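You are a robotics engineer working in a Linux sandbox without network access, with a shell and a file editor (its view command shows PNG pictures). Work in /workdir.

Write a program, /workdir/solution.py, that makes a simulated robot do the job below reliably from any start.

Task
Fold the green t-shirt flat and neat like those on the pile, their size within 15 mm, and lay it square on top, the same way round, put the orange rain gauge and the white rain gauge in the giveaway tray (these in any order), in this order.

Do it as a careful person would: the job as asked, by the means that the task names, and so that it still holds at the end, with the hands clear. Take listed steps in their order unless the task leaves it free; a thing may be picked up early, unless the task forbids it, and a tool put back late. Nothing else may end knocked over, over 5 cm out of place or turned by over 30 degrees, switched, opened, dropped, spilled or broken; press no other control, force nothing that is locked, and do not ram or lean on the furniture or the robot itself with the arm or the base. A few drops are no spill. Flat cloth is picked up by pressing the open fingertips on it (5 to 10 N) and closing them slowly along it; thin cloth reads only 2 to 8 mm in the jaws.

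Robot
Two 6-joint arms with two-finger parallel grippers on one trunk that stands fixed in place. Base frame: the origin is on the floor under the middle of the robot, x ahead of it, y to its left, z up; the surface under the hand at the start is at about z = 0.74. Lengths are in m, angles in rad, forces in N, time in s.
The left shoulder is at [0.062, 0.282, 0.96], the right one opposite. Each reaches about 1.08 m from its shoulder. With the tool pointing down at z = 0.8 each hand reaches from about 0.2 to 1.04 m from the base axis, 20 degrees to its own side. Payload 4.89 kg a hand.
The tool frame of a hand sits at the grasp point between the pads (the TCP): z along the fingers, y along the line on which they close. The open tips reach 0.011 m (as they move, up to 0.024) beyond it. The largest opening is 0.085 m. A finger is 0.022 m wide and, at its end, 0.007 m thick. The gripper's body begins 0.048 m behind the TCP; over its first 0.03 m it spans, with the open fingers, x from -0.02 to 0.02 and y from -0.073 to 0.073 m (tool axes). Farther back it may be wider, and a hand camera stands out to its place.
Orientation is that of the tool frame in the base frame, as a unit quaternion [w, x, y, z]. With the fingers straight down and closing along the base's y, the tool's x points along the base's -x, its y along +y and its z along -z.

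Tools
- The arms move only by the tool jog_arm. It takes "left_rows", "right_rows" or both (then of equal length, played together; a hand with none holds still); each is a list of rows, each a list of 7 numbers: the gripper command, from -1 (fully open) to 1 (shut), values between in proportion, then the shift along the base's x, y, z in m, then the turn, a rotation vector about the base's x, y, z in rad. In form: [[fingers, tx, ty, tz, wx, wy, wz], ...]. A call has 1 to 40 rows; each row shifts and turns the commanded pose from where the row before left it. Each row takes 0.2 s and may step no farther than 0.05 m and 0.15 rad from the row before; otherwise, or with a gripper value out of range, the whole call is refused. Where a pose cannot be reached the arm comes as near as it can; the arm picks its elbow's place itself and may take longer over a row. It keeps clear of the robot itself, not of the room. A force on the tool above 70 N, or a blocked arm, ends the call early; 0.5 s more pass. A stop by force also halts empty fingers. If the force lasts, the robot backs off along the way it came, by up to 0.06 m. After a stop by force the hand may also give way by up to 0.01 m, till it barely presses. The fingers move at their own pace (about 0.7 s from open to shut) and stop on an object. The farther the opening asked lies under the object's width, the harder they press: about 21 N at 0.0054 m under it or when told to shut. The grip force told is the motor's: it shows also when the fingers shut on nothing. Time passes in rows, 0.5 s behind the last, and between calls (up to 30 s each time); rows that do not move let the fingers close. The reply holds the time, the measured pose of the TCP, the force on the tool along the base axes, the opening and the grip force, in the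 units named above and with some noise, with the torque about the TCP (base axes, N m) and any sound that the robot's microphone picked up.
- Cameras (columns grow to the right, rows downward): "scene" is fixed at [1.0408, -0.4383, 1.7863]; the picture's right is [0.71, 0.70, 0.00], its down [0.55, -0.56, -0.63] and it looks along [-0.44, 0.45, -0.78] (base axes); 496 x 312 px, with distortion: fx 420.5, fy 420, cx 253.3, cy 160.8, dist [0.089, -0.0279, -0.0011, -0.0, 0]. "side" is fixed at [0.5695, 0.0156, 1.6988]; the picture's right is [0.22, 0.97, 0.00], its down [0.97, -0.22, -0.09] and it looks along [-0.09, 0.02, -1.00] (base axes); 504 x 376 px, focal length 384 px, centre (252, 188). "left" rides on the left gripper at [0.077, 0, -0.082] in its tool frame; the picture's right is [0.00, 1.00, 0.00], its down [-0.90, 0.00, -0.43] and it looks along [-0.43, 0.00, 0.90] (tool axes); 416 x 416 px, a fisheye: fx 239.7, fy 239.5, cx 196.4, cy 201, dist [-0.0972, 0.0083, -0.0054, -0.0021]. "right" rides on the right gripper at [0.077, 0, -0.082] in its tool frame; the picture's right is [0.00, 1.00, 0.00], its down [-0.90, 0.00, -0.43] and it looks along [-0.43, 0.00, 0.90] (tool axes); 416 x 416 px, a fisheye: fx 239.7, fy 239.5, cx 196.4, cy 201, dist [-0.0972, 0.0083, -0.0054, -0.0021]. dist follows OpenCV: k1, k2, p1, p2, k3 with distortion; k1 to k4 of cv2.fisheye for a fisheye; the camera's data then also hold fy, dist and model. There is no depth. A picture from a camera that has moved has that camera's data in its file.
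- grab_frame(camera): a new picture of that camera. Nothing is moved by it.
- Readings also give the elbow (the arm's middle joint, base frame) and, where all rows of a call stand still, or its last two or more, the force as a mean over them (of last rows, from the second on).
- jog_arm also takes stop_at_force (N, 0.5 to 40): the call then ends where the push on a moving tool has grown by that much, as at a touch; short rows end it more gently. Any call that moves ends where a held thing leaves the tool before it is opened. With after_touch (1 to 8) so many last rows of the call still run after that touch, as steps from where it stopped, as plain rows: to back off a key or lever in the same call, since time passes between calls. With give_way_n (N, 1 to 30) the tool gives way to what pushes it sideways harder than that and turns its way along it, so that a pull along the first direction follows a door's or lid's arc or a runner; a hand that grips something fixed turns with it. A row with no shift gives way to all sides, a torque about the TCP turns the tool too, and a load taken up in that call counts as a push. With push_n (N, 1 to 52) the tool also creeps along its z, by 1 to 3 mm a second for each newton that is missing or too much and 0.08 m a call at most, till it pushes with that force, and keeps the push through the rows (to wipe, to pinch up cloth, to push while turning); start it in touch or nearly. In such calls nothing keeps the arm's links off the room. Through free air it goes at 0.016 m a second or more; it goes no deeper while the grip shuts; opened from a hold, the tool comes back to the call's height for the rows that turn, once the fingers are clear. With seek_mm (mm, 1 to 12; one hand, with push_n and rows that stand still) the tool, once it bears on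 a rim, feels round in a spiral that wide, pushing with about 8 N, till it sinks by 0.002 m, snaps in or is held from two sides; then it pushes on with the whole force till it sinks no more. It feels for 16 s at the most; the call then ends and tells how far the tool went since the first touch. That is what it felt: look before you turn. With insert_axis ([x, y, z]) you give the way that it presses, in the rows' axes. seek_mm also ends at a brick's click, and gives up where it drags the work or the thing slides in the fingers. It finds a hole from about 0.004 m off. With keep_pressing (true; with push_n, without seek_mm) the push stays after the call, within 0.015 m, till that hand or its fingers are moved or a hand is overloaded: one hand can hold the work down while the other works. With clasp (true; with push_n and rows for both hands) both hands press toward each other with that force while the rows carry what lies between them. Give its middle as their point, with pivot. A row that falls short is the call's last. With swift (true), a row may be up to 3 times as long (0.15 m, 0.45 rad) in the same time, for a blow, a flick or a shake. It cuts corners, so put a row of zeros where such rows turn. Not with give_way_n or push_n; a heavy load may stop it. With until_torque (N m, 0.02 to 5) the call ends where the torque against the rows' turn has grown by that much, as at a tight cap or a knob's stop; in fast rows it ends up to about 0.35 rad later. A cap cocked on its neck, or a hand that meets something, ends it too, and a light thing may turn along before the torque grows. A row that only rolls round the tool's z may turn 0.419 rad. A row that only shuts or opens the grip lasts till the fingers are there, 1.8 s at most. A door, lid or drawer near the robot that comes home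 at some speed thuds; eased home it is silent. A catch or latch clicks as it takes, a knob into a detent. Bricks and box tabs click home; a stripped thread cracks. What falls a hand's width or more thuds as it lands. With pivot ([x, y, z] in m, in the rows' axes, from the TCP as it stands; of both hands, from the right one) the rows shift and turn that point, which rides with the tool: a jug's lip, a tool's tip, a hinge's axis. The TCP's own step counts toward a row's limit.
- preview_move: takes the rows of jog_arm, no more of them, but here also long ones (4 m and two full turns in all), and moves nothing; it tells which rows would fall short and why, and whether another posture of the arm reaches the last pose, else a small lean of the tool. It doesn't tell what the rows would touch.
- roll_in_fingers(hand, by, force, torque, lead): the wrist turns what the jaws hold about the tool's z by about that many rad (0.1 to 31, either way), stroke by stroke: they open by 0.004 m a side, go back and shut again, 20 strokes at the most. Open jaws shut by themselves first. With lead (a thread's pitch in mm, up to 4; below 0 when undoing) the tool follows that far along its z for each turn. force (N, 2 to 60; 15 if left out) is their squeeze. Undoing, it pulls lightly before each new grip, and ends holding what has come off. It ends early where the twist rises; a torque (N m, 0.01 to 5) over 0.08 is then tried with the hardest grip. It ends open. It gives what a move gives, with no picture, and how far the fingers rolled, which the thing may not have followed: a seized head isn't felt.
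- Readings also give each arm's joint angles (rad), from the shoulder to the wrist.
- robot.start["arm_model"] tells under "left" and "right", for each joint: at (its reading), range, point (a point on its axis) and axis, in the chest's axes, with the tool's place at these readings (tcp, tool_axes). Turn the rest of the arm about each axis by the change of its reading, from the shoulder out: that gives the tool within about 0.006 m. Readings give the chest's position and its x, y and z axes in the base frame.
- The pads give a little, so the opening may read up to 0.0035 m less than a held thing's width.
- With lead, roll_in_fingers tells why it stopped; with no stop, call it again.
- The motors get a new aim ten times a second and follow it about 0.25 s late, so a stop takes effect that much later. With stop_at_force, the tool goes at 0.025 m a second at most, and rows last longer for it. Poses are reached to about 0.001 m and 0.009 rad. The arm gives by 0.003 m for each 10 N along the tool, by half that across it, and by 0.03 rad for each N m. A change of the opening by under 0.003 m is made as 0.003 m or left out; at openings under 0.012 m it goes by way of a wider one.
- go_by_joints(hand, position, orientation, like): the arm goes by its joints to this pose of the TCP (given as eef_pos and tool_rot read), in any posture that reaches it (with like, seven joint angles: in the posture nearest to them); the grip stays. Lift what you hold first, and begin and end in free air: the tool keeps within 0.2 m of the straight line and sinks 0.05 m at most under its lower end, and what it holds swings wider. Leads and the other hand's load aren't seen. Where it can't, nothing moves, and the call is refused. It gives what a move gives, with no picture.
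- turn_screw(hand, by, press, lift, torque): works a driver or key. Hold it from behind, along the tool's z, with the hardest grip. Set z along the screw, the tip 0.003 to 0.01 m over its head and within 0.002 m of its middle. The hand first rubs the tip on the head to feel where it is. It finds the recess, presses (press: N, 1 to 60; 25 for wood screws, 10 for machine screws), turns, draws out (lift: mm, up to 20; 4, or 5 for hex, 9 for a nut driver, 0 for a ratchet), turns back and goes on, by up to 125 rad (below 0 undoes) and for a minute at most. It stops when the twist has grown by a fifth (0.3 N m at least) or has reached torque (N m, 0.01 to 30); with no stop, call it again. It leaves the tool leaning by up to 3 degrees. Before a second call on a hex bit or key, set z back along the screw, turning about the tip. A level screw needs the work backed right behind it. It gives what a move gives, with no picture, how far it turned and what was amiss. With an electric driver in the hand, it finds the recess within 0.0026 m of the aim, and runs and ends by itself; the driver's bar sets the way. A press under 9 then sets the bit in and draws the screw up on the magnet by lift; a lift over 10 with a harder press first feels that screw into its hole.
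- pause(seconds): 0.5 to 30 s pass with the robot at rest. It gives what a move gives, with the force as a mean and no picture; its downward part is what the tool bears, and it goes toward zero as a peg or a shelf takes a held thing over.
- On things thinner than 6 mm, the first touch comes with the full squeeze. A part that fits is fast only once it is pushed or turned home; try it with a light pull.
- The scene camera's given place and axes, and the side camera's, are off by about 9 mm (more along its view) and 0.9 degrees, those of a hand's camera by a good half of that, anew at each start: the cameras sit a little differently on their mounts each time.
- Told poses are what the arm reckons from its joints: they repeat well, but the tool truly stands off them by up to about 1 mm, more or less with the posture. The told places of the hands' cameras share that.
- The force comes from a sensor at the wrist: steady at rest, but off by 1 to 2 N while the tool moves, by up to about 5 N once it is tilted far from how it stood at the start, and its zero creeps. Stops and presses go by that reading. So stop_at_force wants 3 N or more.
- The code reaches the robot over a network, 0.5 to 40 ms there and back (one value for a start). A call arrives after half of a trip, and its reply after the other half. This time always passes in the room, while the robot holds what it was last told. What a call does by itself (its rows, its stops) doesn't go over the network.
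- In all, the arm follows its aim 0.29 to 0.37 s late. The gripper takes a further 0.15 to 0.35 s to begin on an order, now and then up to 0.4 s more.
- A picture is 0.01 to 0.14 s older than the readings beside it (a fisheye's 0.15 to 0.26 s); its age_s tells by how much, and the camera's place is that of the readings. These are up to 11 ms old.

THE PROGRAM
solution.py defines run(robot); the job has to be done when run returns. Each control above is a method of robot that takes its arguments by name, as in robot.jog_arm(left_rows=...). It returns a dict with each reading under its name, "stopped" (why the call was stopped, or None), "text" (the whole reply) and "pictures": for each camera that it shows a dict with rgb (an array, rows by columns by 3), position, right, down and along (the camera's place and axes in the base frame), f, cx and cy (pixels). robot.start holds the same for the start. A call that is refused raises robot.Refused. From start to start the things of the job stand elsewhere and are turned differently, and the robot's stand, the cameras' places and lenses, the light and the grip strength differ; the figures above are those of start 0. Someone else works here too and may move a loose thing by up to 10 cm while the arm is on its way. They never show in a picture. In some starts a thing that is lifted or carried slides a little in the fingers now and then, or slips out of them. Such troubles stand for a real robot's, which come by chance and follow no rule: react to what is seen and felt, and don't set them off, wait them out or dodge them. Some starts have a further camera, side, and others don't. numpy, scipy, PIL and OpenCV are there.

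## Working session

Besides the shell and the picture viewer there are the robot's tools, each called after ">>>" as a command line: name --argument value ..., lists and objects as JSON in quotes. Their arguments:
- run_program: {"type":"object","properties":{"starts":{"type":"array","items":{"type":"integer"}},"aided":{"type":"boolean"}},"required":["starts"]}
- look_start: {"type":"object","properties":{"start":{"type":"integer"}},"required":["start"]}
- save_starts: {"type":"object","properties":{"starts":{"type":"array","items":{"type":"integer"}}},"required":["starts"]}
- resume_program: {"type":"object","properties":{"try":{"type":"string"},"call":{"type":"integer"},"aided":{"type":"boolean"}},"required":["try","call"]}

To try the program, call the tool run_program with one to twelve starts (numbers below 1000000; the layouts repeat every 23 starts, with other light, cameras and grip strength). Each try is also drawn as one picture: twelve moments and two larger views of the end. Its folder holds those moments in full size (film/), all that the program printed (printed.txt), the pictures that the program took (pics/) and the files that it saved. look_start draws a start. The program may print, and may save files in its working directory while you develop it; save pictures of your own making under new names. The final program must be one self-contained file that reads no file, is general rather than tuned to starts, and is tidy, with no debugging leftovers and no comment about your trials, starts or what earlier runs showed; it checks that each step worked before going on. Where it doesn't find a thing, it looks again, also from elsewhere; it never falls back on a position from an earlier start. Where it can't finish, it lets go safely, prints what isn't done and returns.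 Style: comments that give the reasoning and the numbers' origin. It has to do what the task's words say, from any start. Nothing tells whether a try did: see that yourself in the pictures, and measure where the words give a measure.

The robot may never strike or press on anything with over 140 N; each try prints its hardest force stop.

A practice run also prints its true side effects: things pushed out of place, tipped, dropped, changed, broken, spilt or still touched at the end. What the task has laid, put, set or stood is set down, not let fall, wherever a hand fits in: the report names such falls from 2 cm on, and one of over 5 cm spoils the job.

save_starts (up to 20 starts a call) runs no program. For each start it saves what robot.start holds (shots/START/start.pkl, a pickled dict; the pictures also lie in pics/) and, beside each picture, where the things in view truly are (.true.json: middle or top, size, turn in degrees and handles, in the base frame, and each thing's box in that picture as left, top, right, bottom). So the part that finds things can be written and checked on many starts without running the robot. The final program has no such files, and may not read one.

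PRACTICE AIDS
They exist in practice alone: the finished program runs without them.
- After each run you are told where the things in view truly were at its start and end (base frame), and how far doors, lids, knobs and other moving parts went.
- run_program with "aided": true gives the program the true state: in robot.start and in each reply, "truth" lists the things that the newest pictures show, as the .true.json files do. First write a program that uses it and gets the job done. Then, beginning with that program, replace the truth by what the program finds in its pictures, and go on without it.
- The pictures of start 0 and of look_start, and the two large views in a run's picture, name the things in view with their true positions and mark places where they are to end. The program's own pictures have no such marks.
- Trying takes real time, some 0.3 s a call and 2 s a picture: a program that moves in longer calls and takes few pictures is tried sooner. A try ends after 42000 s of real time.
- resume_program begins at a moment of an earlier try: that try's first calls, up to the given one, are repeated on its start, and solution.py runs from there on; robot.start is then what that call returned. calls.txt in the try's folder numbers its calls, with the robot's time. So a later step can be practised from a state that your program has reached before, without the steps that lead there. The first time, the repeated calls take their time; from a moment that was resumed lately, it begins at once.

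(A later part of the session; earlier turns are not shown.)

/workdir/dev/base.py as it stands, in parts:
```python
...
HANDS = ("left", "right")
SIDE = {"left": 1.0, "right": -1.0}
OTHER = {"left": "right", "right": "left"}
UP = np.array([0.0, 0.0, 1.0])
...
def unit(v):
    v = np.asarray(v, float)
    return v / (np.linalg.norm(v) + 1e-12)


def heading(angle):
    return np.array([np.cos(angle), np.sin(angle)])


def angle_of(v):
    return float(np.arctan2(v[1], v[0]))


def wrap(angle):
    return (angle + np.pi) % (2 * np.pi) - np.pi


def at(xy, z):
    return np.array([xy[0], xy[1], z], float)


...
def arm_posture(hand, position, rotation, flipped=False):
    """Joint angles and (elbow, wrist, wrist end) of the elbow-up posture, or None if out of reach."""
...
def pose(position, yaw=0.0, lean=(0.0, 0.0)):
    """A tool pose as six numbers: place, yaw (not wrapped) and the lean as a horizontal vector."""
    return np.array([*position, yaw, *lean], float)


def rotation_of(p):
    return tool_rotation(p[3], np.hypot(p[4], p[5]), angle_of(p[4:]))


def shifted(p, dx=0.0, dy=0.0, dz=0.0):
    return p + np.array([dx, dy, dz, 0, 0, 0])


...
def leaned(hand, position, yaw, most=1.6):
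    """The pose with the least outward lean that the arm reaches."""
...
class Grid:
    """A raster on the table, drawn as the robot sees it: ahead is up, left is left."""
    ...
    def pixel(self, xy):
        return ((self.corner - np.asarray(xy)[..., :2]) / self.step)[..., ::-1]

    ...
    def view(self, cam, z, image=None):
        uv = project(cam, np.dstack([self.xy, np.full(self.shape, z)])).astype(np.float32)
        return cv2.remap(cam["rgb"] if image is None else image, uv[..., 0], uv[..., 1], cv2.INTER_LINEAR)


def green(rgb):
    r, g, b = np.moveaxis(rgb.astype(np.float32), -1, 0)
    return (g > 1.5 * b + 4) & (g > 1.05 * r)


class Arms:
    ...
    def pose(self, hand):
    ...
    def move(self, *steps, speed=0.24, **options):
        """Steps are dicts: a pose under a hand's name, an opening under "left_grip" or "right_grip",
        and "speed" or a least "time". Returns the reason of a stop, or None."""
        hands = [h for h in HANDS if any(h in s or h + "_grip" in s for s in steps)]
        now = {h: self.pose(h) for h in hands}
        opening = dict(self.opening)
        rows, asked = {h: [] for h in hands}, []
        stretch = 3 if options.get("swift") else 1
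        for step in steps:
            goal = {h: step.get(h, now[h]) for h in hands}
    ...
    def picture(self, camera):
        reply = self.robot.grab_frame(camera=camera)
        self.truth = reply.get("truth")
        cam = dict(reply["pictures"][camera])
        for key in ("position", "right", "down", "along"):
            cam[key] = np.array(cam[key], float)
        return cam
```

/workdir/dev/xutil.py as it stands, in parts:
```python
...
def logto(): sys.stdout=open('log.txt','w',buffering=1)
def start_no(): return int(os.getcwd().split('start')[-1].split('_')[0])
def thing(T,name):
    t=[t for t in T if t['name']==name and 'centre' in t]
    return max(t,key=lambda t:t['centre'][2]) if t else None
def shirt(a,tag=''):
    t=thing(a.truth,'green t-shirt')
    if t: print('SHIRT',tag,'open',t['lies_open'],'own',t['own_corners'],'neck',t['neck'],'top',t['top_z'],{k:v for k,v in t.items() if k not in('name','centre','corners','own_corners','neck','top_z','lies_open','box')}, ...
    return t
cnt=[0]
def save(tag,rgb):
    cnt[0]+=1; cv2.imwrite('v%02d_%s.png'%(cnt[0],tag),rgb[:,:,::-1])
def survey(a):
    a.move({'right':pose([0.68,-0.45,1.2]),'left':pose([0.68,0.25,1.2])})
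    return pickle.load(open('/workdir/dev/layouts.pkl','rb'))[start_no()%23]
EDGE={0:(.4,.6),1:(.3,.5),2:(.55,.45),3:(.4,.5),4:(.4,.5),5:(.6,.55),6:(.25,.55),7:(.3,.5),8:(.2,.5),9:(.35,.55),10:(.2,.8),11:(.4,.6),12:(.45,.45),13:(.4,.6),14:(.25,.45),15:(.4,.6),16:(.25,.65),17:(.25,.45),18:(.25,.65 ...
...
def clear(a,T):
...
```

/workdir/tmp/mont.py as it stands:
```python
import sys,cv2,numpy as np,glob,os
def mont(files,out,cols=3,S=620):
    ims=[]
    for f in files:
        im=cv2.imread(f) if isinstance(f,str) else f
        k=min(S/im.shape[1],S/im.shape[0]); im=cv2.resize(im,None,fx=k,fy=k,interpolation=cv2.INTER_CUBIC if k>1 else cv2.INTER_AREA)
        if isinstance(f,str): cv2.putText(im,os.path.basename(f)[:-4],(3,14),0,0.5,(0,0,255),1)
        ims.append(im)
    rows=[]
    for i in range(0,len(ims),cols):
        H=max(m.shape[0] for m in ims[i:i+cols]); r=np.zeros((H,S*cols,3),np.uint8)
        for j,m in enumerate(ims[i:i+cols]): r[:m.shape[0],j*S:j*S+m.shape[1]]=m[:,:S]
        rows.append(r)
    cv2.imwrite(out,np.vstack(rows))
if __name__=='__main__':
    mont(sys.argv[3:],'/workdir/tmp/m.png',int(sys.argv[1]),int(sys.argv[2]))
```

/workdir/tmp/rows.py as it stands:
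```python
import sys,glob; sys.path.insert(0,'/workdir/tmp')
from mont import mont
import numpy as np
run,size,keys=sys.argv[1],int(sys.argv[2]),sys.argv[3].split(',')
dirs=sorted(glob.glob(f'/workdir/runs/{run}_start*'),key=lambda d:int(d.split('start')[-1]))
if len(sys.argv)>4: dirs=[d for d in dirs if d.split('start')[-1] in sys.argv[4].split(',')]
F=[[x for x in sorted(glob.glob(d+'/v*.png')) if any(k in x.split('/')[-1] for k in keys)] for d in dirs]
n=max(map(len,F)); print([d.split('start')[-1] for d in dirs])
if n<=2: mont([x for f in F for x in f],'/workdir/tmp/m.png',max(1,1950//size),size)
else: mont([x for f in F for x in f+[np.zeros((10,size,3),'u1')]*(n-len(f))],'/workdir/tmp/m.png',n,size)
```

View /workdir/tmp/m.png

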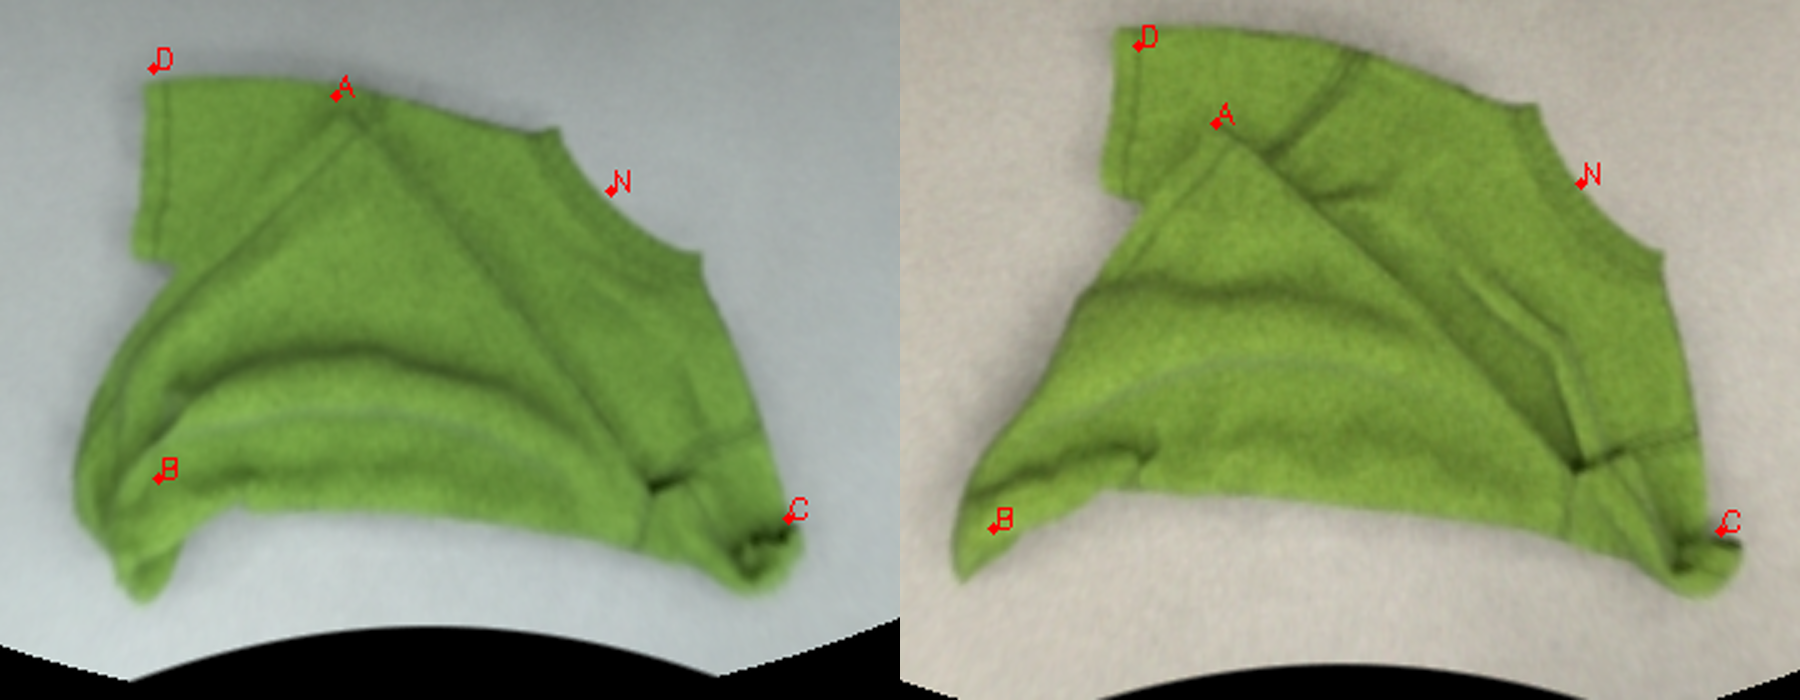

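```bash
cd /workdir; cp solution.py dev/exp3.py; cat > solution.py <<'EOF'
import sys; sys.path.insert(0,'/workdir/dev')
from xutil import *
CFG={9:dict(diag=1,face='back',side='along',half='hem2',grab='fold'),
     32:dict(diag=-1,face='back',side='across',half='collar2',grab='fold'),
     55:dict(diag=1,face='back',side='lean',half='collar1',grab='open'),
     21:dict(diag=1,face='front',side='tuck',half='mid2',grab='fold'),
     26:dict(diag=-1,face='front',side='tuck',half='mid1',grab='fold'),
     44:dict(diag=-1,face='back',side='shoulder',half='hem2',grab='open')}
def half(y): return wrap(2*y)/2
def rot(v): return np.array([-v[1],v[0]])
def run(robot):
    logto(); a=Arms(robot); S=start_no(); near,left=EDGE[S%23]; C=CFG[S]
    T=survey(a); clear(a,T)
    pt=thing(T,'folded green t-shirt'); pile=np.array(pt['centre'][:2]); pu=heading(np.radians(pt['yaw']+90))
    G=Grid(near-0.05,near+0.7,-0.5,0.45,0.0015); X=near+0.27; Y=-0.03
    def top(h,tag,G=G,z=Z+0.004):
        cam=a.picture(h); t=shirt(a,tag); v=G.view(cam,z); m=green(v)&(np.linalg.norm(G.xy-pile,axis=-1)>0.19)
        if t:
            for p,n in zip(t['own_corners']+[t['neck']],'ABDCN'): cv2.putText(v,n,tuple(int(k) for k in G.pixel(p)),0,0.4,(255,0,0),1); cv2.circle(v,tuple(int(k) for k in G.pixel(p)),2,(255,0,0),-1)
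        save(tag,v); pickle.dump((cam,t),open('c%02d_%s.pkl'%(cnt[0],tag),'wb'))
        return cv2.morphologyEx(m.astype('u1'),cv2.MORPH_OPEN,np.ones((3,3)))>0,t
    def look(tag,x=None,y=Y,z=1.15,keep=False):
        x=X+0.04 if x is None else x
        H=['right'] if keep else HANDS
        a.move({h:pose(at(a.pose(h),max(a.pose(h)[2],0.86)),a.pose(h)[3],a.pose(h)[4:]) for h in H},{**({} if keep else {'left':pose([X-0.05,y+0.42,1.05])}),'right':leaned('right',np.array([x,y,z]),0),'right_grip':0.085,'speed':0.5},swift=True)
        return top('right',tag)
    def closing(h,c):
        y=half(angle_of(c)-np.pi/2)
        return y-SIDE[h]*np.pi if SIDE[h]*y>0.9 else y
    def pinch(P,w=0.045,extra=0.0):
        g=lambda w:{h+'_grip':w for h in P}
        ax=lambda p,d:shifted(p,*(-d*rotation_of(p).apply(UP)))
        a.move({**{h:shifted(ax(p,0.0225),dz=0.11) for h,p in P.items()},**g(w),'speed':0.45},{h:shifted(ax(p,0.0225),dz=0.018+extra) for h,p in P.items()},{**{h:shifted(ax(p,0.0225),dz=extra) for h,p in P.items()},'time':0.4},g(0),swift=True)
    def release(H,w=0.04,up=0.08):
        a.move({h+'_grip':w for h in H},{h:shifted(a.pose(h),dz=up) for h in H})
    def tip_of(m,d):
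        P=G.xy[m]; tip=P[np.argmax(P@d)]; Q=P[np.linalg.norm(P-tip,axis=1)<0.04]; return tip,unit(Q.mean(0)-tip)
    def corner(m,p):
        P=G.xy[m]; return unit(P[np.linalg.norm(P-p[:2],axis=1)<0.045].mean(0)-p[:2])
    c=thing(T,'green t-shirt')['centre']
    m,t=look('heap',c[0]+0.05,c[1],1.05); P=G.xy[m]; c=P.mean(0); Q=P[P[:,1]>c[1]]; tip,d=tip_of(m,unit(Q[np.argmax(np.linalg.norm(Q-c,axis=1))]-c))
    pinch({'right':pose(at(tip+0.016*d,Z),closing('right',rot(d)))})
    a.move({'right':shifted(a.pose('right'),dz=0.15)},{'right':leaned('right',at((X,Y+0.05),1.36),0),'left':pose([X-0.05,0.45,1.05]),'speed':0.4},{'time':0.6},{'right':pose([X,Y-0.33,0.98]),'left':pose([X+0.05,Y+0.1,1.1]),'speed':0.3},swift=True)
    m,t=top('left','tail'); tip,d=tip_of(m,np.array([0,1.]))
    pinch({'left':pose(at(tip+0.02*d,Z),closing('left',rot(d)))})
    two=lambda x,z,d:{h:leaned(h,np.array([x,Y-0.05+SIDE[h]*d/2,z]),0) for h in HANDS}
    k=C['diag']; x0=X-k*0.15-(0.03 if k>0 else 0)
    a.move({'left':shifted(a.pose('left'),dz=0.1)},{**two(x0,1.14,0.40),'speed':0.3},{'time':0.4},{**two(x0,1.08,0.40)},{**two(x0+k*0.32,Z+0.05,0.40),'speed':0.25},swift=True)
    release(['right'])
    m,t=look('diag',x=X-0.03,y=-0.12,z=1.2,keep=True)
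    O=np.array(t['own_corners'])[:,:2]; tip=O[2]; d=corner(m,tip)
    pinch({'right':leaned('right',at(tip+0.02*d,Z),closing('right',rot(d)))})
    # shirt frame wanted: hem left, collar right
    o=np.array([X,Y+0.24]); u=np.array([0,-1.]); 
    def lay(s):
        """s=+1: held side ends far"""
        e={'left':o+0.015*u+s*np.array([0.15,0]),'right':o+0.335*u+s*np.array([0.24,0])}
        w=unit(e['left']-e['right']); d=-rot(w)*s
        at_=lambda k,z:{h:leaned(h,at(e[h]-k*d,z),0) for h in HANDS}
        a.move({h:shifted(a.pose(h),dz=0.12) for h in HANDS},{**at_(0.5,1.28),'speed':0.3},{'time':0.6},swift=True)
        save('hang',a.picture('scene')['rgb']); shirt(a,'hang')
        a.move({**at_(0.48,1.22)},{**at_(0.07,Z+0.09)},{**at_(0,Z+0.035),'speed':0.15}); release(HANDS)
    s=1 if C['face']=='back' else -1
    lay(s); m,t=look('flat')
    if t['lies_open']<0.88:
        O=np.array(t['own_corners'])[:,:2]; P={}
        for h,p in (('left',O[0]),('right',O[3])):
            d=corner(m,p); P[h]=leaned(h,at(p+0.02*d,Z),closing(h,rot(d)))
        pinch(P); lay(-s); m,t=look('flat')
        if t['lies_open']<0.7: return
    O=np.array(t['own_corners'])[:,:2]; o=O[:2].mean(0); u=unit(np.array(t['neck'][:2])-o); n=rot(u); L=np.linalg.norm(np.array(t['neck'][:2])-o)+0.008
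    W=lambda l,s:o+l*u+s*n
    def arc(P,Q,H,steps=6):
        out=[]
        for k in range(1,steps+1):
            f=(1-np.cos(np.pi*k/steps))/2
            out.append({h:shifted(P[h]+(Q[h]-P[h])*f,dz=H[h]*np.sin(np.pi*k/steps)) for h in P})
        return out
    V=C['side']
    for s in (1,-1):
        O=np.array(t['own_corners'])[:,:2]; hem=max(O[:2],key=lambda p:s*p@n); slv=max(O[2:],key=lambda p:s*p@n)
        if V=='tuck':
            g={'left':W(0.014,s*0.104),'right':W(L-0.042,s*0.104)}
            pinch({h:leaned(h,at(p,Z),closing(h,n)) for h,p in g.items()},0.04)
            P={h:a.pose(h) for h in HANDS}; mv=lambda k,z:{h:shifted(P[h],*(s*n*k),z) for h in HANDS}
            a.move(mv(-0.03,0.08),mv(-0.16,0.17),{'time':0.4},mv(-0.14,0.14),mv(-0.045,0.04),{**mv(-0.005,0.012),'speed':0.1},speed=0.2)
            release(HANDS)
        else:
            g={'left':hem+0.022*u-s*n*0.012,'right':slv-0.004*u-s*n*0.022 if V!='shoulder' else W(L-0.09,s*0.175)}
            if V=='across': g['left']=hem+0.014*u-s*n*0.012
            lean=s*n*-0.3 if V=='lean' else np.zeros(2)
            pinch({h:pose(at(p,Z),closing(h,n if V=='across' else u),lean) for h,p in g.items()},0.04)
            P={h:a.pose(h) for h in HANDS}; dist={h:s*(g[h]-o)@n-0.102 for h in HANDS}; print('flap',dist)
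            Q={h:shifted(P[h],*(-2*s*n*dist[h]),0.012) for h in HANDS}
            if V=='lean':
                for h in HANDS: Q[h][4:]=-lean
            a.move(*arc(P,Q,{h:0.7*dist[h] for h in HANDS}),speed=0.15); save('fold',a.picture('left')['rgb'])
            release(HANDS,0.03)
        m,t=look('side',z=1.1)
    V=C['half']; nx=n*np.sign(n[0])
    def pair(l,farhand):
        P={farhand:leaned(farhand,at(o+l*u+0.085*nx,Z),SIDE[farhand]*-0.0+half(angle_of(u)-np.pi/2)),OTHER[farhand]:pose(at(o+l*u-0.085*nx,Z),half(angle_of(u)-np.pi/2),0.33*nx)}
        return P
    lay_on=None
    if V in('hem2','collar2','collar1'):
        l0,l1=(0.02,L-0.03) if V=='hem2' else (L-0.04,0.04) if V=='collar2' else (L-0.035,0.035)
        P=pair(l0,'left' if V=='hem2' else 'right') if V!='collar1' else {'right':pose(at(W(l0,0),Z),closing('right',u))}
        pinch(P,0.045,0.002); P={h:a.pose(h) for h in P}
        Q={h:shifted(P[h],*((l1-l0)*u),0.025) for h in P}
        a.move(*arc(P,Q,{h:0.15 for h in P},8),speed=0.2); save('fold',a.picture('scene')['rgb']); release(list(P),0.035)
        open_dir=u if V=='hem2' else -u; up=V!='hem2'
    elif V=='mid2':
        P=pair(L/2,'left'); pinch(P,0.05,0.002); P={h:a.pose(h) for h in P}; mv=lambda k,z:{h:shifted(P[h],*(u*k),z) for h in P}
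        a.move(mv(0,0.12),mv(0.2,0.25),{'time':0.4},mv(0.19,0.21),mv(0.03,0.05),{**mv(-0.01,0.015),'speed':0.1},speed=0.2); release(HANDS)
        open_dir=u; up=True
    if V!='mid1':
        m,t=look('half',z=1.1); Pm=G.xy[m]; c=Pm.mean(0); lo,hi=np.percentile(Pm@open_dir,[1,99])
        if C['grab']=='fold': g=c+(lo+0.02-c@open_dir)*open_dir; body=open_dir
        else: g=c+(hi-0.035-c@open_dir)*open_dir; body=-open_dir
    else: g=W(L/2,0); body=u; up=True
    # after the carry the body lies along pu (fold) or -pu (open) from the hand
    goal=pu if C['grab']=='fold' else -pu
    turn=wrap(angle_of(goal if up else -goal)-angle_of(body))
    yaw=closing('right',u); 
    if abs(yaw+turn)>2.4: yaw-=np.sign(yaw+turn)*np.pi
    print('turn',turn,'yaw',yaw)
    pinch({'right':pose(at(g,Z),yaw)},0.06,0.002 if V=='mid1' else 0.005); p=a.pose('right')
    e=pile-goal*(0.105 if C['grab']=='fold' else 0.09); q=lambda k,z:pose(at(e+k*goal,0.802+z),yaw+turn)
    a.move({'right':shifted(p,*(body*0.04),0.1)},{'right':shifted(p,*(body*0.15),0.31)},{'right':q(0.22,0.29)},{'time':0.6},speed=0.2)
    save('carry',a.picture('scene')['rgb']); shirt(a,'carry')
    a.move({'right':q(0.21,0.24)},{'right':q(0.03,0.075)},{'right':q(0,0.04),'speed':0.1},speed=0.15); release(['right'],0.06)
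    a.move({'right':leaned('right',at(pile+[0.05,0],1.12),0),'right_grip':0.085,'speed':0.4},swift=True)
    top('right','pile',Grid(pile[0]-0.25,pile[0]+0.25,pile[1]-0.3,pile[1]+0.3,0.001),0.815)
EOF
python -c "import ast;ast.parse(open('solution.py').read())"; cat > dev/fake.py <<'EOF'
"""A stand-in robot that only follows rows; catches typos and unreachable poses before a real run."""
import sys,os,pickle,importlib.util
sys.path.insert(0,'/workdir/dev')
import numpy as np
from scipy.spatial.transform import Rotation as R
from base import arm_posture
class Fake:
    class Refused(Exception): pass
    def __init__(s,start,pic):
        s.start=pickle.load(open(f'/workdir/shots/{start%23}/start.pkl','rb')); s.s=dict(s.start); s.pic=pic; s.t=0
    def jog_arm(s,**k):
        s.s=dict(s.s)
        for h in('left','right'):
            rows=k.get(h+'_rows')
            if rows is None: continue
            p=np.array(s.s[h+'_eef_pos']); w,x,y,z=s.s[h+'_tool_rot']; r=R.from_quat([x,y,z,w]); m=3 if k.get('swift') else 1
            for row in rows:
                assert np.linalg.norm(row[1:4])<=0.05*m and np.linalg.norm(row[4:])<=0.15*m,row
                p=p+row[1:4]; r=R.from_rotvec(row[4:])*r
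                f=arm_posture(h,p,r)
                if f is None: print('UNREACH',h,p,file=sys.stderr)
            x,y,z,w=r.as_quat(); s.s[h+'_eef_pos']=p.tolist(); s.s[h+'_tool_rot']=[w,x,y,z]; s.s[h+'_grip_width']=max(0.005,(1-rows[-1][0])/2*0.085)
            if f: q=f[0]; s.s[h+'_joint angles']=[q[0],q[1],0,*q[2:]]
            n=len(rows)
        s.s['clock']+=0.2*n+0.5; s.s['stopped']=None
        return s.s
    def grab_frame(s,camera): return s.pic(s,camera)
EOF
cat > tmp/t4.py <<'EOF'
import sys,os; sys.path[:0]=['/workdir','/workdir/dev']
from fake import *
import solution, base, xutil
for S in solution.CFG:
    os.makedirs(f'/tmp/f_start{S}',exist_ok=True); os.chdir(f'/tmp/f_start{S}')
    near=xutil.EDGE[S%23][0]; X=near+0.27
    def pic(s,c):
        cam=dict(position=np.array([X,0,1.5]),right=np.array([0,-1,0.]),down=np.array([-1,0,0.]),along=np.array([0,0,-1.]),f=300,cx=200,cy=200)
        im=np.full((400,400,3),128,'u1'); im[90:310,110:310]=(100,160,40); cam['rgb']=im
        t=dict(name='green t-shirt',centre=[X,0,.74],lies_open=0.8,own_corners=[[X-.165,.21,.74],[X+.165,.21,.74],[X+.26,-.13,.74],[X-.26,-.13,.74]],neck=[X,-.26,.74],top_z=.75)
        return dict(pictures={c:cam},truth=[t])
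    f=Fake(S,pic); solution.run(f); print(S,f.s['clock'],file=sys.stderr)
EOF
python tmp/t4.py
```

```text
UNREACH left [ 0.705 -0.238  0.829]
UNREACH left [ 0.705 -0.238  0.869]
UNREACH left [ 0.705 -0.238  0.869]
9 115.89999999999995
32 114.49999999999996
UNREACH right [ 0.865 -0.126  0.871]
UNREACH right [ 0.865 -0.126  0.825]
UNREACH right [ 0.865 -0.126  0.779]
UNREACH right [ 0.865 -0.126  0.77 ]
UNREACH right [ 0.865 -0.126  0.761]
UNREACH right [ 0.865 -0.126  0.761]
55 115.29999999999997
UNREACH left [ 0.705 -0.196  0.993]
UNREACH left [ 0.705 -0.229  1.014]
UNREACH left [ 0.705 -0.229  1.014]
UNREACH left [ 0.705 -0.229  1.014]
UNREACH left [ 0.705 -0.224  0.994]
UNREACH left [ 0.705 -0.219  0.974]
21 118.09999999999998
26 107.89999999999999
UNREACH left [ 0.705 -0.238  0.829]
UNREACH left [ 0.705 -0.238  0.869]
UNREACH left [ 0.705 -0.238  0.869]
44 114.09999999999994
```

```bash
cd /workdir; python - <<'EOF'
s=open('solution.py').read()
s=s.replace("X=near+0.27; Y=-0.03","X=near+0.27; Y=0.0")
s=s.replace("lean=s*n*-0.3 if V=='lean' else np.zeros(2)","lean=s*n*-0.3 if V=='lean' and s*n[0]<0 else np.zeros(2)")
s=s.replace("Q[h][4:]=-lean","Q[h][4:]=s*n*0.35")
s=s.replace("        a.move(*arc(P,Q,{h:0.15 for h in P},8)","        if V=='hem2': Q['left'][4:]=(0.05,-0.25)\n        a.move(*arc(P,Q,{h:0.15 for h in P},8)")
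s=s.replace("mv=lambda k,z:{h:shifted(P[h],*(u*k),z) for h in P}","mv=lambda k,z:{h:shifted(P[h],*(u*k),z)+[0,0,0,0,0,-1.2*k*(h=='left')] for h in P}")
open('solution.py','w').write(s)
EOF
python tmp/t4.py
```

```text
9 116.09999999999995
32 114.69999999999996
55 115.29999999999997
21 118.1
26 107.89999999999999
44 114.69999999999995
```

>>> run_program --starts '[9,32,55,21,26,44]' --aided true

```text
start 9: the program ran to its end; ended at 158 s after 62 calls; force stops 0; side effects: none; picture: runs/012_start9/film.png
truly, at the start (base frame, m): green t-shirt middle [0.645, -0.23, 0.766], its own corners (two of the hem, then the upper outer ends) [[0.587, -0.245, 0.746], [0.619, -0.202, 0.742], [0.65, -0.264, 0.741], [0.663, -0.085, 0.747]], the middle of its top edge [0.689, -0.197, 0.742], 20% lying open; orange rain gauge middle [0.72, 0.089, 0.788], turned 66.0 degrees; giveaway tray top [0.486, 0.093, 0.744], turned -119.0 degrees; white rain gauge middle [0.527, 0.25, 0.788], turned 171.0 degrees; giveaway tray middle [0.486, 0.093, 0.76], turned -119.0 degrees
truly, at the end (base frame, m): green t-shirt middle [0.526, -0.658, 0.824], its own corners (two of the hem, then the upper outer ends) [[0.594, -0.588, 0.804], [0.665, -0.719, 0.837], [0.545, -0.64, 0.83], [0.478, -0.667, 0.807]], the middle of its top edge [0.623, -0.631, 0.831], 22% lying open; orange rain gauge middle [0.649, 0.501, 0.788], turned 67.0 degrees; giveaway tray top [0.46, 0.474, 0.744], turned -180.0 degrees; white rain gauge middle [0.749, 0.5, 0.788], turned 171.0 degrees; giveaway tray middle [0.46, 0.474, 0.76], turned -180.0 degrees; folded green t-shirt middle [0.573, -0.649, 0.792], turned -74.0 degrees; folded green t-shirt middle [0.578, -0.639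, 0.771], turned -73.0 degrees

start 32: the program ran to its end; ended at 106 s after 37 calls; force stops 0; side effects: none; picture: runs/012_start32/film.png
truly, at the start (base frame, m): green t-shirt middle [0.645, -0.23, 0.766], its own corners (two of the hem, then the upper outer ends) [[0.587, -0.245, 0.746], [0.619, -0.202, 0.742], [0.65, -0.264, 0.741], [0.663, -0.085, 0.747]], the middle of its top edge [0.689, -0.197, 0.742], 20% lying open; orange rain gauge middle [0.72, 0.089, 0.788], turned 66.0 degrees; giveaway tray top [0.486, 0.093, 0.744], turned -119.0 degrees; white rain gauge middle [0.527, 0.25, 0.788], turned 171.0 degrees; brochure box middle [0.995, 0.32, 0.785], turned -86.0 degrees; giveaway tray middle [0.486, 0.093, 0.76], turned -119.0 degrees; sticker box middle [0.995, 0.1, 0.765], turned -97.0 degrees
truly, at the end (base frame, m): green t-shirt middle [0.56, 0.084, 0.753], its own corners (two of the hem, then the upper outer ends) [[0.468, 0.231, 0.747], [0.685, 0.235, 0.755], [0.784, 0.145, 0.752], [0.371, -0.092, 0.758]], the middle of its top edge [0.635, -0.048, 0.742], 51% lying open; orange rain gauge middle [0.651, 0.5, 0.788], turned 67.0 degrees; giveaway tray top [0.461, 0.474, 0.744], turned 180.0 degrees; white rain gauge middle [0.751, 0.5, 0.788], turned 170.0 degrees; giveaway tray middle [0.461, 0.474, 0.76], turned 180.0 degrees

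start 55: the program ran to its end; ended at 169 s after 66 calls; force stops 0; side effects: none; picture: runs/012_start55/film.png
truly, at the start (base frame, m): green t-shirt middle [0.645, -0.23, 0.766], its own corners (two of the hem, then the upper outer ends) [[0.587, -0.245, 0.746], [0.619, -0.202, 0.742], [0.65, -0.264, 0.741], [0.663, -0.085, 0.747]], the middle of its top edge [0.689, -0.197, 0.742], 20% lying open; orange rain gauge middle [0.72, 0.089, 0.788], turned 66.0 degrees; giveaway tray top [0.486, 0.093, 0.744], turned -119.0 degrees; white rain gauge middle [0.527, 0.25, 0.788], turned 171.0 degrees; giveaway tray middle [0.486, 0.093, 0.76], turned -119.0 degrees; brochure box middle [0.995, 0.32, 0.785], turned -86.0 degrees
truly, at the end (base frame, m): green t-shirt middle [0.546, -0.66, 0.824], its own corners (two of the hem, then the upper outer ends) [[0.62, -0.617, 0.804], [0.586, -0.638, 0.804], [0.545, -0.605, 0.813], [0.487, -0.65, 0.816]], the middle of its top edge [0.568, -0.661, 0.853], 22% lying open; orange rain gauge middle [0.649, 0.501, 0.788], turned 67.0 degrees; giveaway tray top [0.459, 0.474, 0.744], turned -180.0 degrees; white rain gauge middle [0.749, 0.501, 0.788], turned 173.0 degrees; giveaway tray middle [0.459, 0.474, 0.76], turned -180.0 degrees; folded green t-shirt middle [0.573, -0.649, 0.792], turned -74.0 degrees; folded green t-shirt middle [0.578, -0.639, 0.771], turned -73.0 degrees; folded green t-shirt middle [0.575, -0.645, 0.75], turned -75.0 degrees

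start 21: the program ran to its end; ended at 104 s after 41 calls; force stops 1, the hardest at 98 N; side effects: none; picture: runs/012_start21/film.png
truly, at the start (base frame, m): green t-shirt middle [0.636, -0.271, 0.766], its own corners (two of the hem, then the upper outer ends) [[0.582, -0.296, 0.746], [0.606, -0.248, 0.742], [0.647, -0.304, 0.741], [0.63, -0.125, 0.747]], the middle of its top edge [0.675, -0.231, 0.742], 20% lying open; orange rain gauge middle [0.689, 0.325, 0.788], turned 70.0 degrees; giveaway tray top [0.559, 0.087, 0.744], turned -61.0 degrees; white rain gauge middle [0.695, 0.245, 0.788], turned 110.0 degrees; giveaway tray middle [0.559, 0.087, 0.76], turned -61.0 degrees
truly, at the end (base frame, m): green t-shirt middle [0.765, 0.102, 0.757], its own corners (two of the hem, then the upper outer ends) [[0.793, 0.227, 0.75], [0.704, 0.001, 0.745], [0.788, 0.288, 0.741], [0.872, -0.12, 0.753]], the middle of its top edge [0.733, 0.108, 0.741], 29% lying open; orange rain gauge middle [0.65, 0.5, 0.788], turned 71.0 degrees; giveaway tray top [0.55, 0.081, 0.744], turned -66.0 degrees; white rain gauge middle [0.749, 0.499, 0.788], turned 72.0 degrees; giveaway tray middle [0.55, 0.081, 0.76], turned -66.0 degrees

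start 26: the program ran to its end; ended at 101 s after 37 calls; force stops 0; side effects: none; picture: runs/012_start26/film.png
truly, at the start (base frame, m): green t-shirt middle [0.64, -0.207, 0.766], its own corners (two of the hem, then the upper outer ends) [[0.592, -0.243, 0.746], [0.606, -0.191, 0.742], [0.658, -0.236, 0.741], [0.601, -0.066, 0.747]], the middle of its top edge [0.669, -0.159, 0.742], 20% lying open; orange rain gauge middle [0.77, 0.05, 0.788], turned -114.0 degrees; giveaway tray top [0.524, 0.135, 0.744], turned -73.0 degrees; white rain gauge middle [0.667, 0.138, 0.788], turned 42.0 degrees; giveaway tray middle [0.524, 0.135, 0.76], turned -73.0 degrees
truly, at the end (base frame, m): green t-shirt middle [0.747, 0.2, 0.759], its own corners (two of the hem, then the upper outer ends) [[0.713, 0.233, 0.749], [0.581, 0.155, 0.749], [0.646, 0.148, 0.741], [0.618, 0.247, 0.752]], the middle of its top edge [0.797, 0.136, 0.747], 22% lying open; orange rain gauge middle [0.699, 0.451, 0.788], turned -113.0 degrees; giveaway tray top [0.509, 0.424, 0.744], turned -180.0 degrees; white rain gauge middle [0.801, 0.452, 0.788], turned 42.0 degrees; giveaway tray middle [0.509, 0.424, 0.76], turned -180.0 degrees

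start 44: the program ran to its end; ended at 160 s after 62 calls; force stops 0; side effects: none; picture: runs/012_start44/film.png
truly, at the start (base frame, m): green t-shirt middle [0.636, -0.271, 0.766], its own corners (two of the hem, then the upper outer ends) [[0.582, -0.296, 0.746], [0.606, -0.248, 0.742], [0.647, -0.304, 0.741], [0.63, -0.125, 0.747]], the middle of its top edge [0.675, -0.231, 0.742], 20% lying open; orange rain gauge middle [0.689, 0.325, 0.788], turned 70.0 degrees; giveaway tray top [0.559, 0.087, 0.744], turned -61.0 degrees; white rain gauge middle [0.695, 0.245, 0.788], turned 110.0 degrees; giveaway tray middle [0.559, 0.087, 0.76], turned -61.0 degrees
truly, at the end (base frame, m): green t-shirt middle [0.476, -0.622, 0.798], its own corners (two of the hem, then the upper outer ends) [[0.423, -0.46, 0.747], [0.542, -0.522, 0.755], [0.572, -0.737, 0.803], [0.403, -0.563, 0.748]], the middle of its top edge [0.513, -0.644, 0.851], 26% lying open; orange rain gauge middle [0.65, 0.501, 0.788], turned 72.0 degrees; giveaway tray top [0.459, 0.474, 0.744], turned -180.0 degrees; white rain gauge middle [0.75, 0.499, 0.788], turned 110.0 degrees; giveaway tray middle [0.459, 0.474, 0.76], turned -180.0 degrees; folded green t-shirt middle [0.54, -0.673, 0.792], turned -82.0 degrees; folded green t-shirt middle [0.547, -0.661, 0.771], turned -80.0 degrees; folded green t-shirt middle [0.543, -0.668, 0.75], turned -83.0 degrees
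```

```bash
cd /workdir; python tmp/rows.py 012 390 diag,flat,hang
```

```text
['9', '21', '26', '32', '44', '55']
```

View /workdir/tmp/m.png

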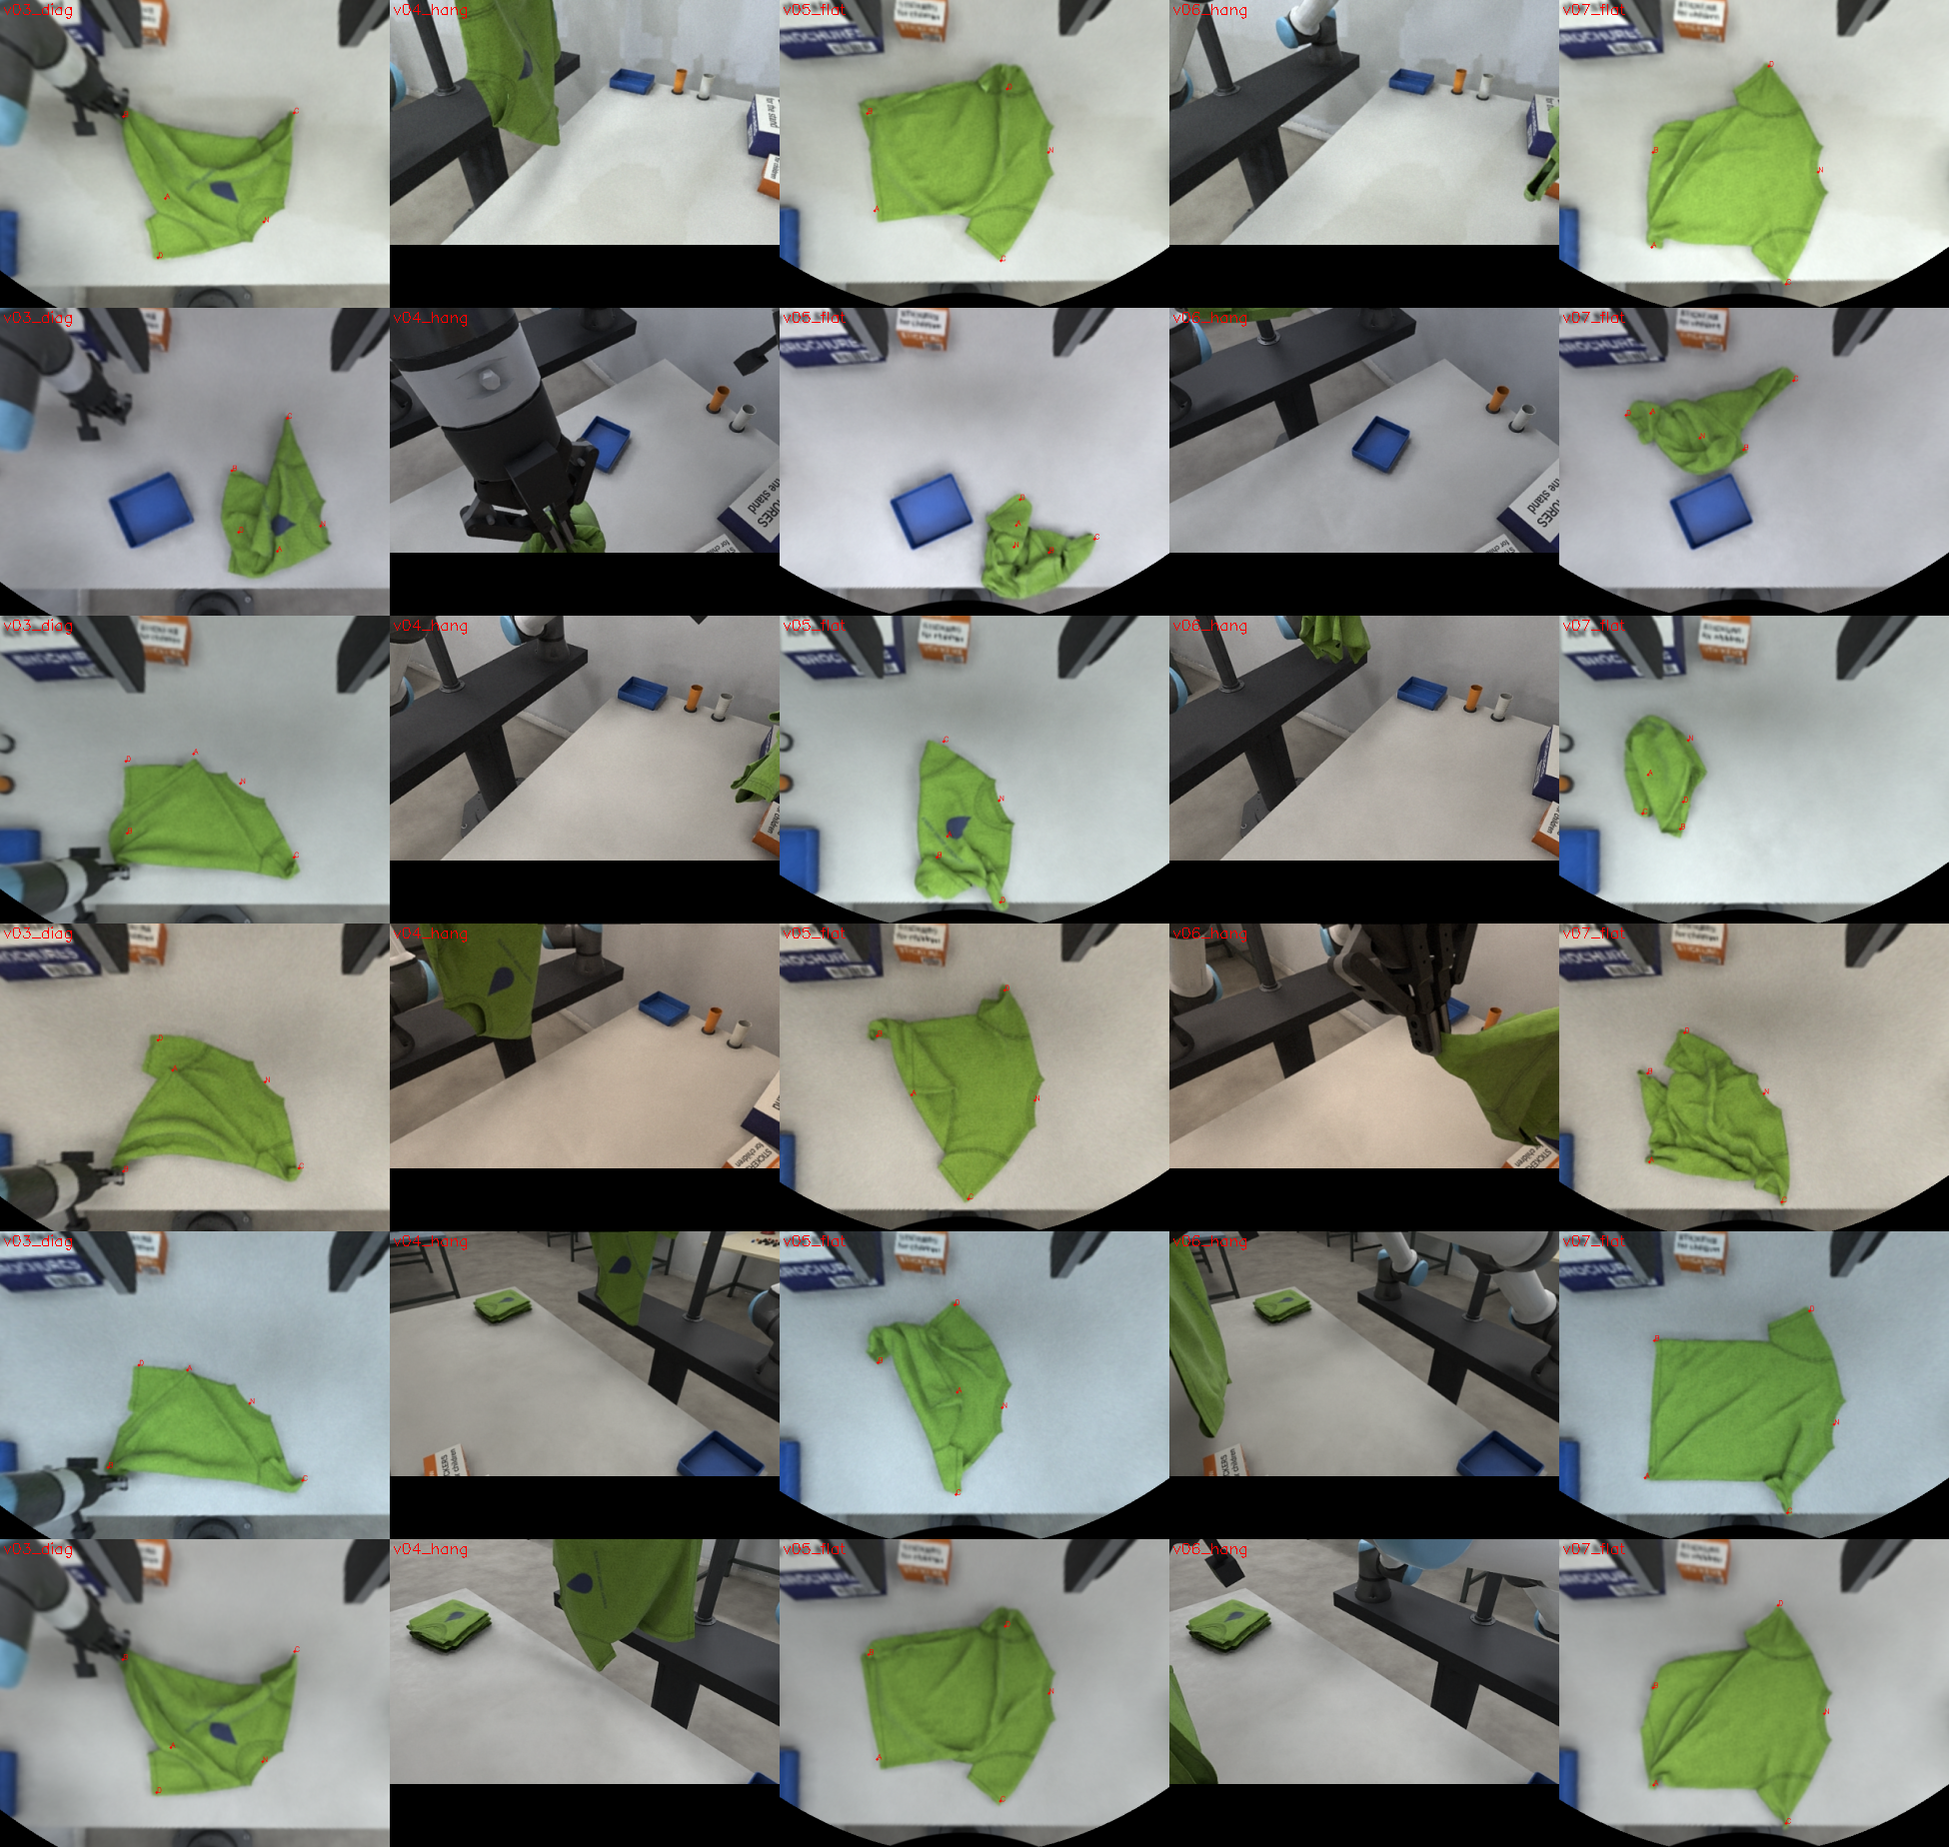

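```bash
cd /workdir; python tmp/rows.py 012 390 side,half,carry,pile 9,44,55; grep -h "SHIRT" runs/012_start44/log.txt | cut -c1-230; grep -n "98\|force\|left the" runs/012_start21/log.txt | cut -c1-250 | head
```

```text
['9', '44', '55']
SHIRT heap open 0.2 own [[0.582, -0.296, 0.746], [0.606, -0.248, 0.742], [0.647, -0.304, 0.741], [0.63, -0.125, 0.747]] neck [0.675, -0.231, 0.742] top 0.82 {}
SHIRT tail open 0.27 own [[0.591, -0.117, 0.753], [0.639, 0.01, 0.742], [0.572, -0.029, 0.741], [0.633, -0.33, 0.965]] neck [0.612, -0.294, 0.742] top 0.975 {}
SHIRT diag open 0.52 own [[0.712, -0.006, 0.764], [0.474, 0.187, 0.742], [0.723, 0.112, 0.742], [0.443, -0.287, 0.758]] neck [0.63, -0.158, 0.742] top 0.789 {}
SHIRT hang open 0.12 own [[0.272, -0.09, 1.108], [0.284, 0.078, 1.197], [0.397, -0.228, 1.263], [0.276, -0.043, 0.862]] neck [0.339, -0.163, 1.027] top 1.28 {}
SHIRT flat open 0.48 own [[0.657, 0.018, 0.776], [0.73, 0.211, 0.749], [0.871, 0.023, 0.753], [0.408, 0.02, 0.744]] neck [0.62, -0.092, 0.742] top 0.784 {}
SHIRT hang open 0.13 own [[0.948, 0.088, 1.26], [0.991, 0.128, 0.931], [0.938, -0.21, 0.806], [0.856, -0.232, 1.253]] neck [0.892, -0.305, 1.07] top 1.281 {}
SHIRT flat open 0.9 own [[0.449, 0.241, 0.756], [0.784, 0.218, 0.752], [0.856, -0.159, 0.75], [0.364, -0.106, 0.752]] neck [0.58, -0.22, 0.743] top 0.775 {}
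SHIRT side open 0.62 own [[0.452, 0.243, 0.753], [0.68, 0.216, 0.756], [0.704, -0.165, 0.748], [0.365, -0.113, 0.747]] neck [0.584, -0.224, 0.742] top 0.774 {}
SHIRT side open 0.41 own [[0.548, 0.224, 0.758], [0.678, 0.218, 0.756], [0.703, -0.159, 0.748], [0.529, -0.158, 0.765]] neck [0.584, -0.222, 0.742] top 0.776 {}
SHIRT half open 0.41 own [[0.547, 0.223, 0.759], [0.678, 0.218, 0.756], [0.703, -0.159, 0.748], [0.529, -0.158, 0.765]] neck [0.584, -0.222, 0.742] top 0.776 {}
SHIRT carry open 0.19 own [[0.424, -0.461, 0.746], [0.543, -0.52, 0.752], [0.452, -0.748, 0.966], [0.402, -0.563, 0.747]] neck [0.361, -0.704, 0.968] top 1.099 {}
SHIRT pile open 0.26 own [[0.423, -0.46, 0.747], [0.542, -0.522, 0.755], [0.572, -0.737, 0.803], [0.403, -0.563, 0.748]] neck [0.513, -0.644, 0.851] top 0.869 {}
15:  jog t=38.1 (1.4, real 1) l [ 0.501  0.098  0.915  1.902 -0.    -0.007] F[-0.2 -0.2 -0.2] w0.0000 stopped in row 5 (left hand): the held thing left the tool; the commanded pose is now the 
22:  jog t=57.6 (2.3, real 42) l [ 0.647  0.053  0.801 -1.959 -0.005  0.011] F[ 0.7 -1.   1.5] w0.0484 stopped in row 9 (left hand): the force on the tool passed its limit at 98 N (the readings
23:  jog t=63.5 (5.9, real 98) l [ 0.761  0.149  0.79   0.002 -0.     0.01 ] F[ 0.1 -0.4  0.2] w0.0000 r [ 0.76  -0.251  0.791  0.002  0.002  0.   ] F[-0.4  0.1 -1. ] w0.0032 
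28:  jog t=76.6 (4.5, real 98) l [ 0.951  0.09   1.278  0.     0.82  -0.181] F[1.  0.1 0. ] w0.0000 r [ 0.86  -0.231  1.273  0.     0.403  0.028] F[ 0.1 -0.5 -2.5] w0.0036 
29:SHIRT hang open 0.13 own [[0.862, -0.214, 1.036], [0.903, -0.263, 1.108], [0.934, -0.222, 0.996], [0.858, -0.345, 0.989]] neck [0.756, -0.207, 1.044] top 1.261 {}
37:  jog t=98.8 (4.1, real 117) l [ 0.77   0.226  0.776  0.    -0.004 -0.004] F[-0.7 -1.   2.7] w0.0068 r [ 0.86  -0.094  0.776 -0.006 -0.    -0.004] F[-0.6  0.5  0.2] w0.0040 
```

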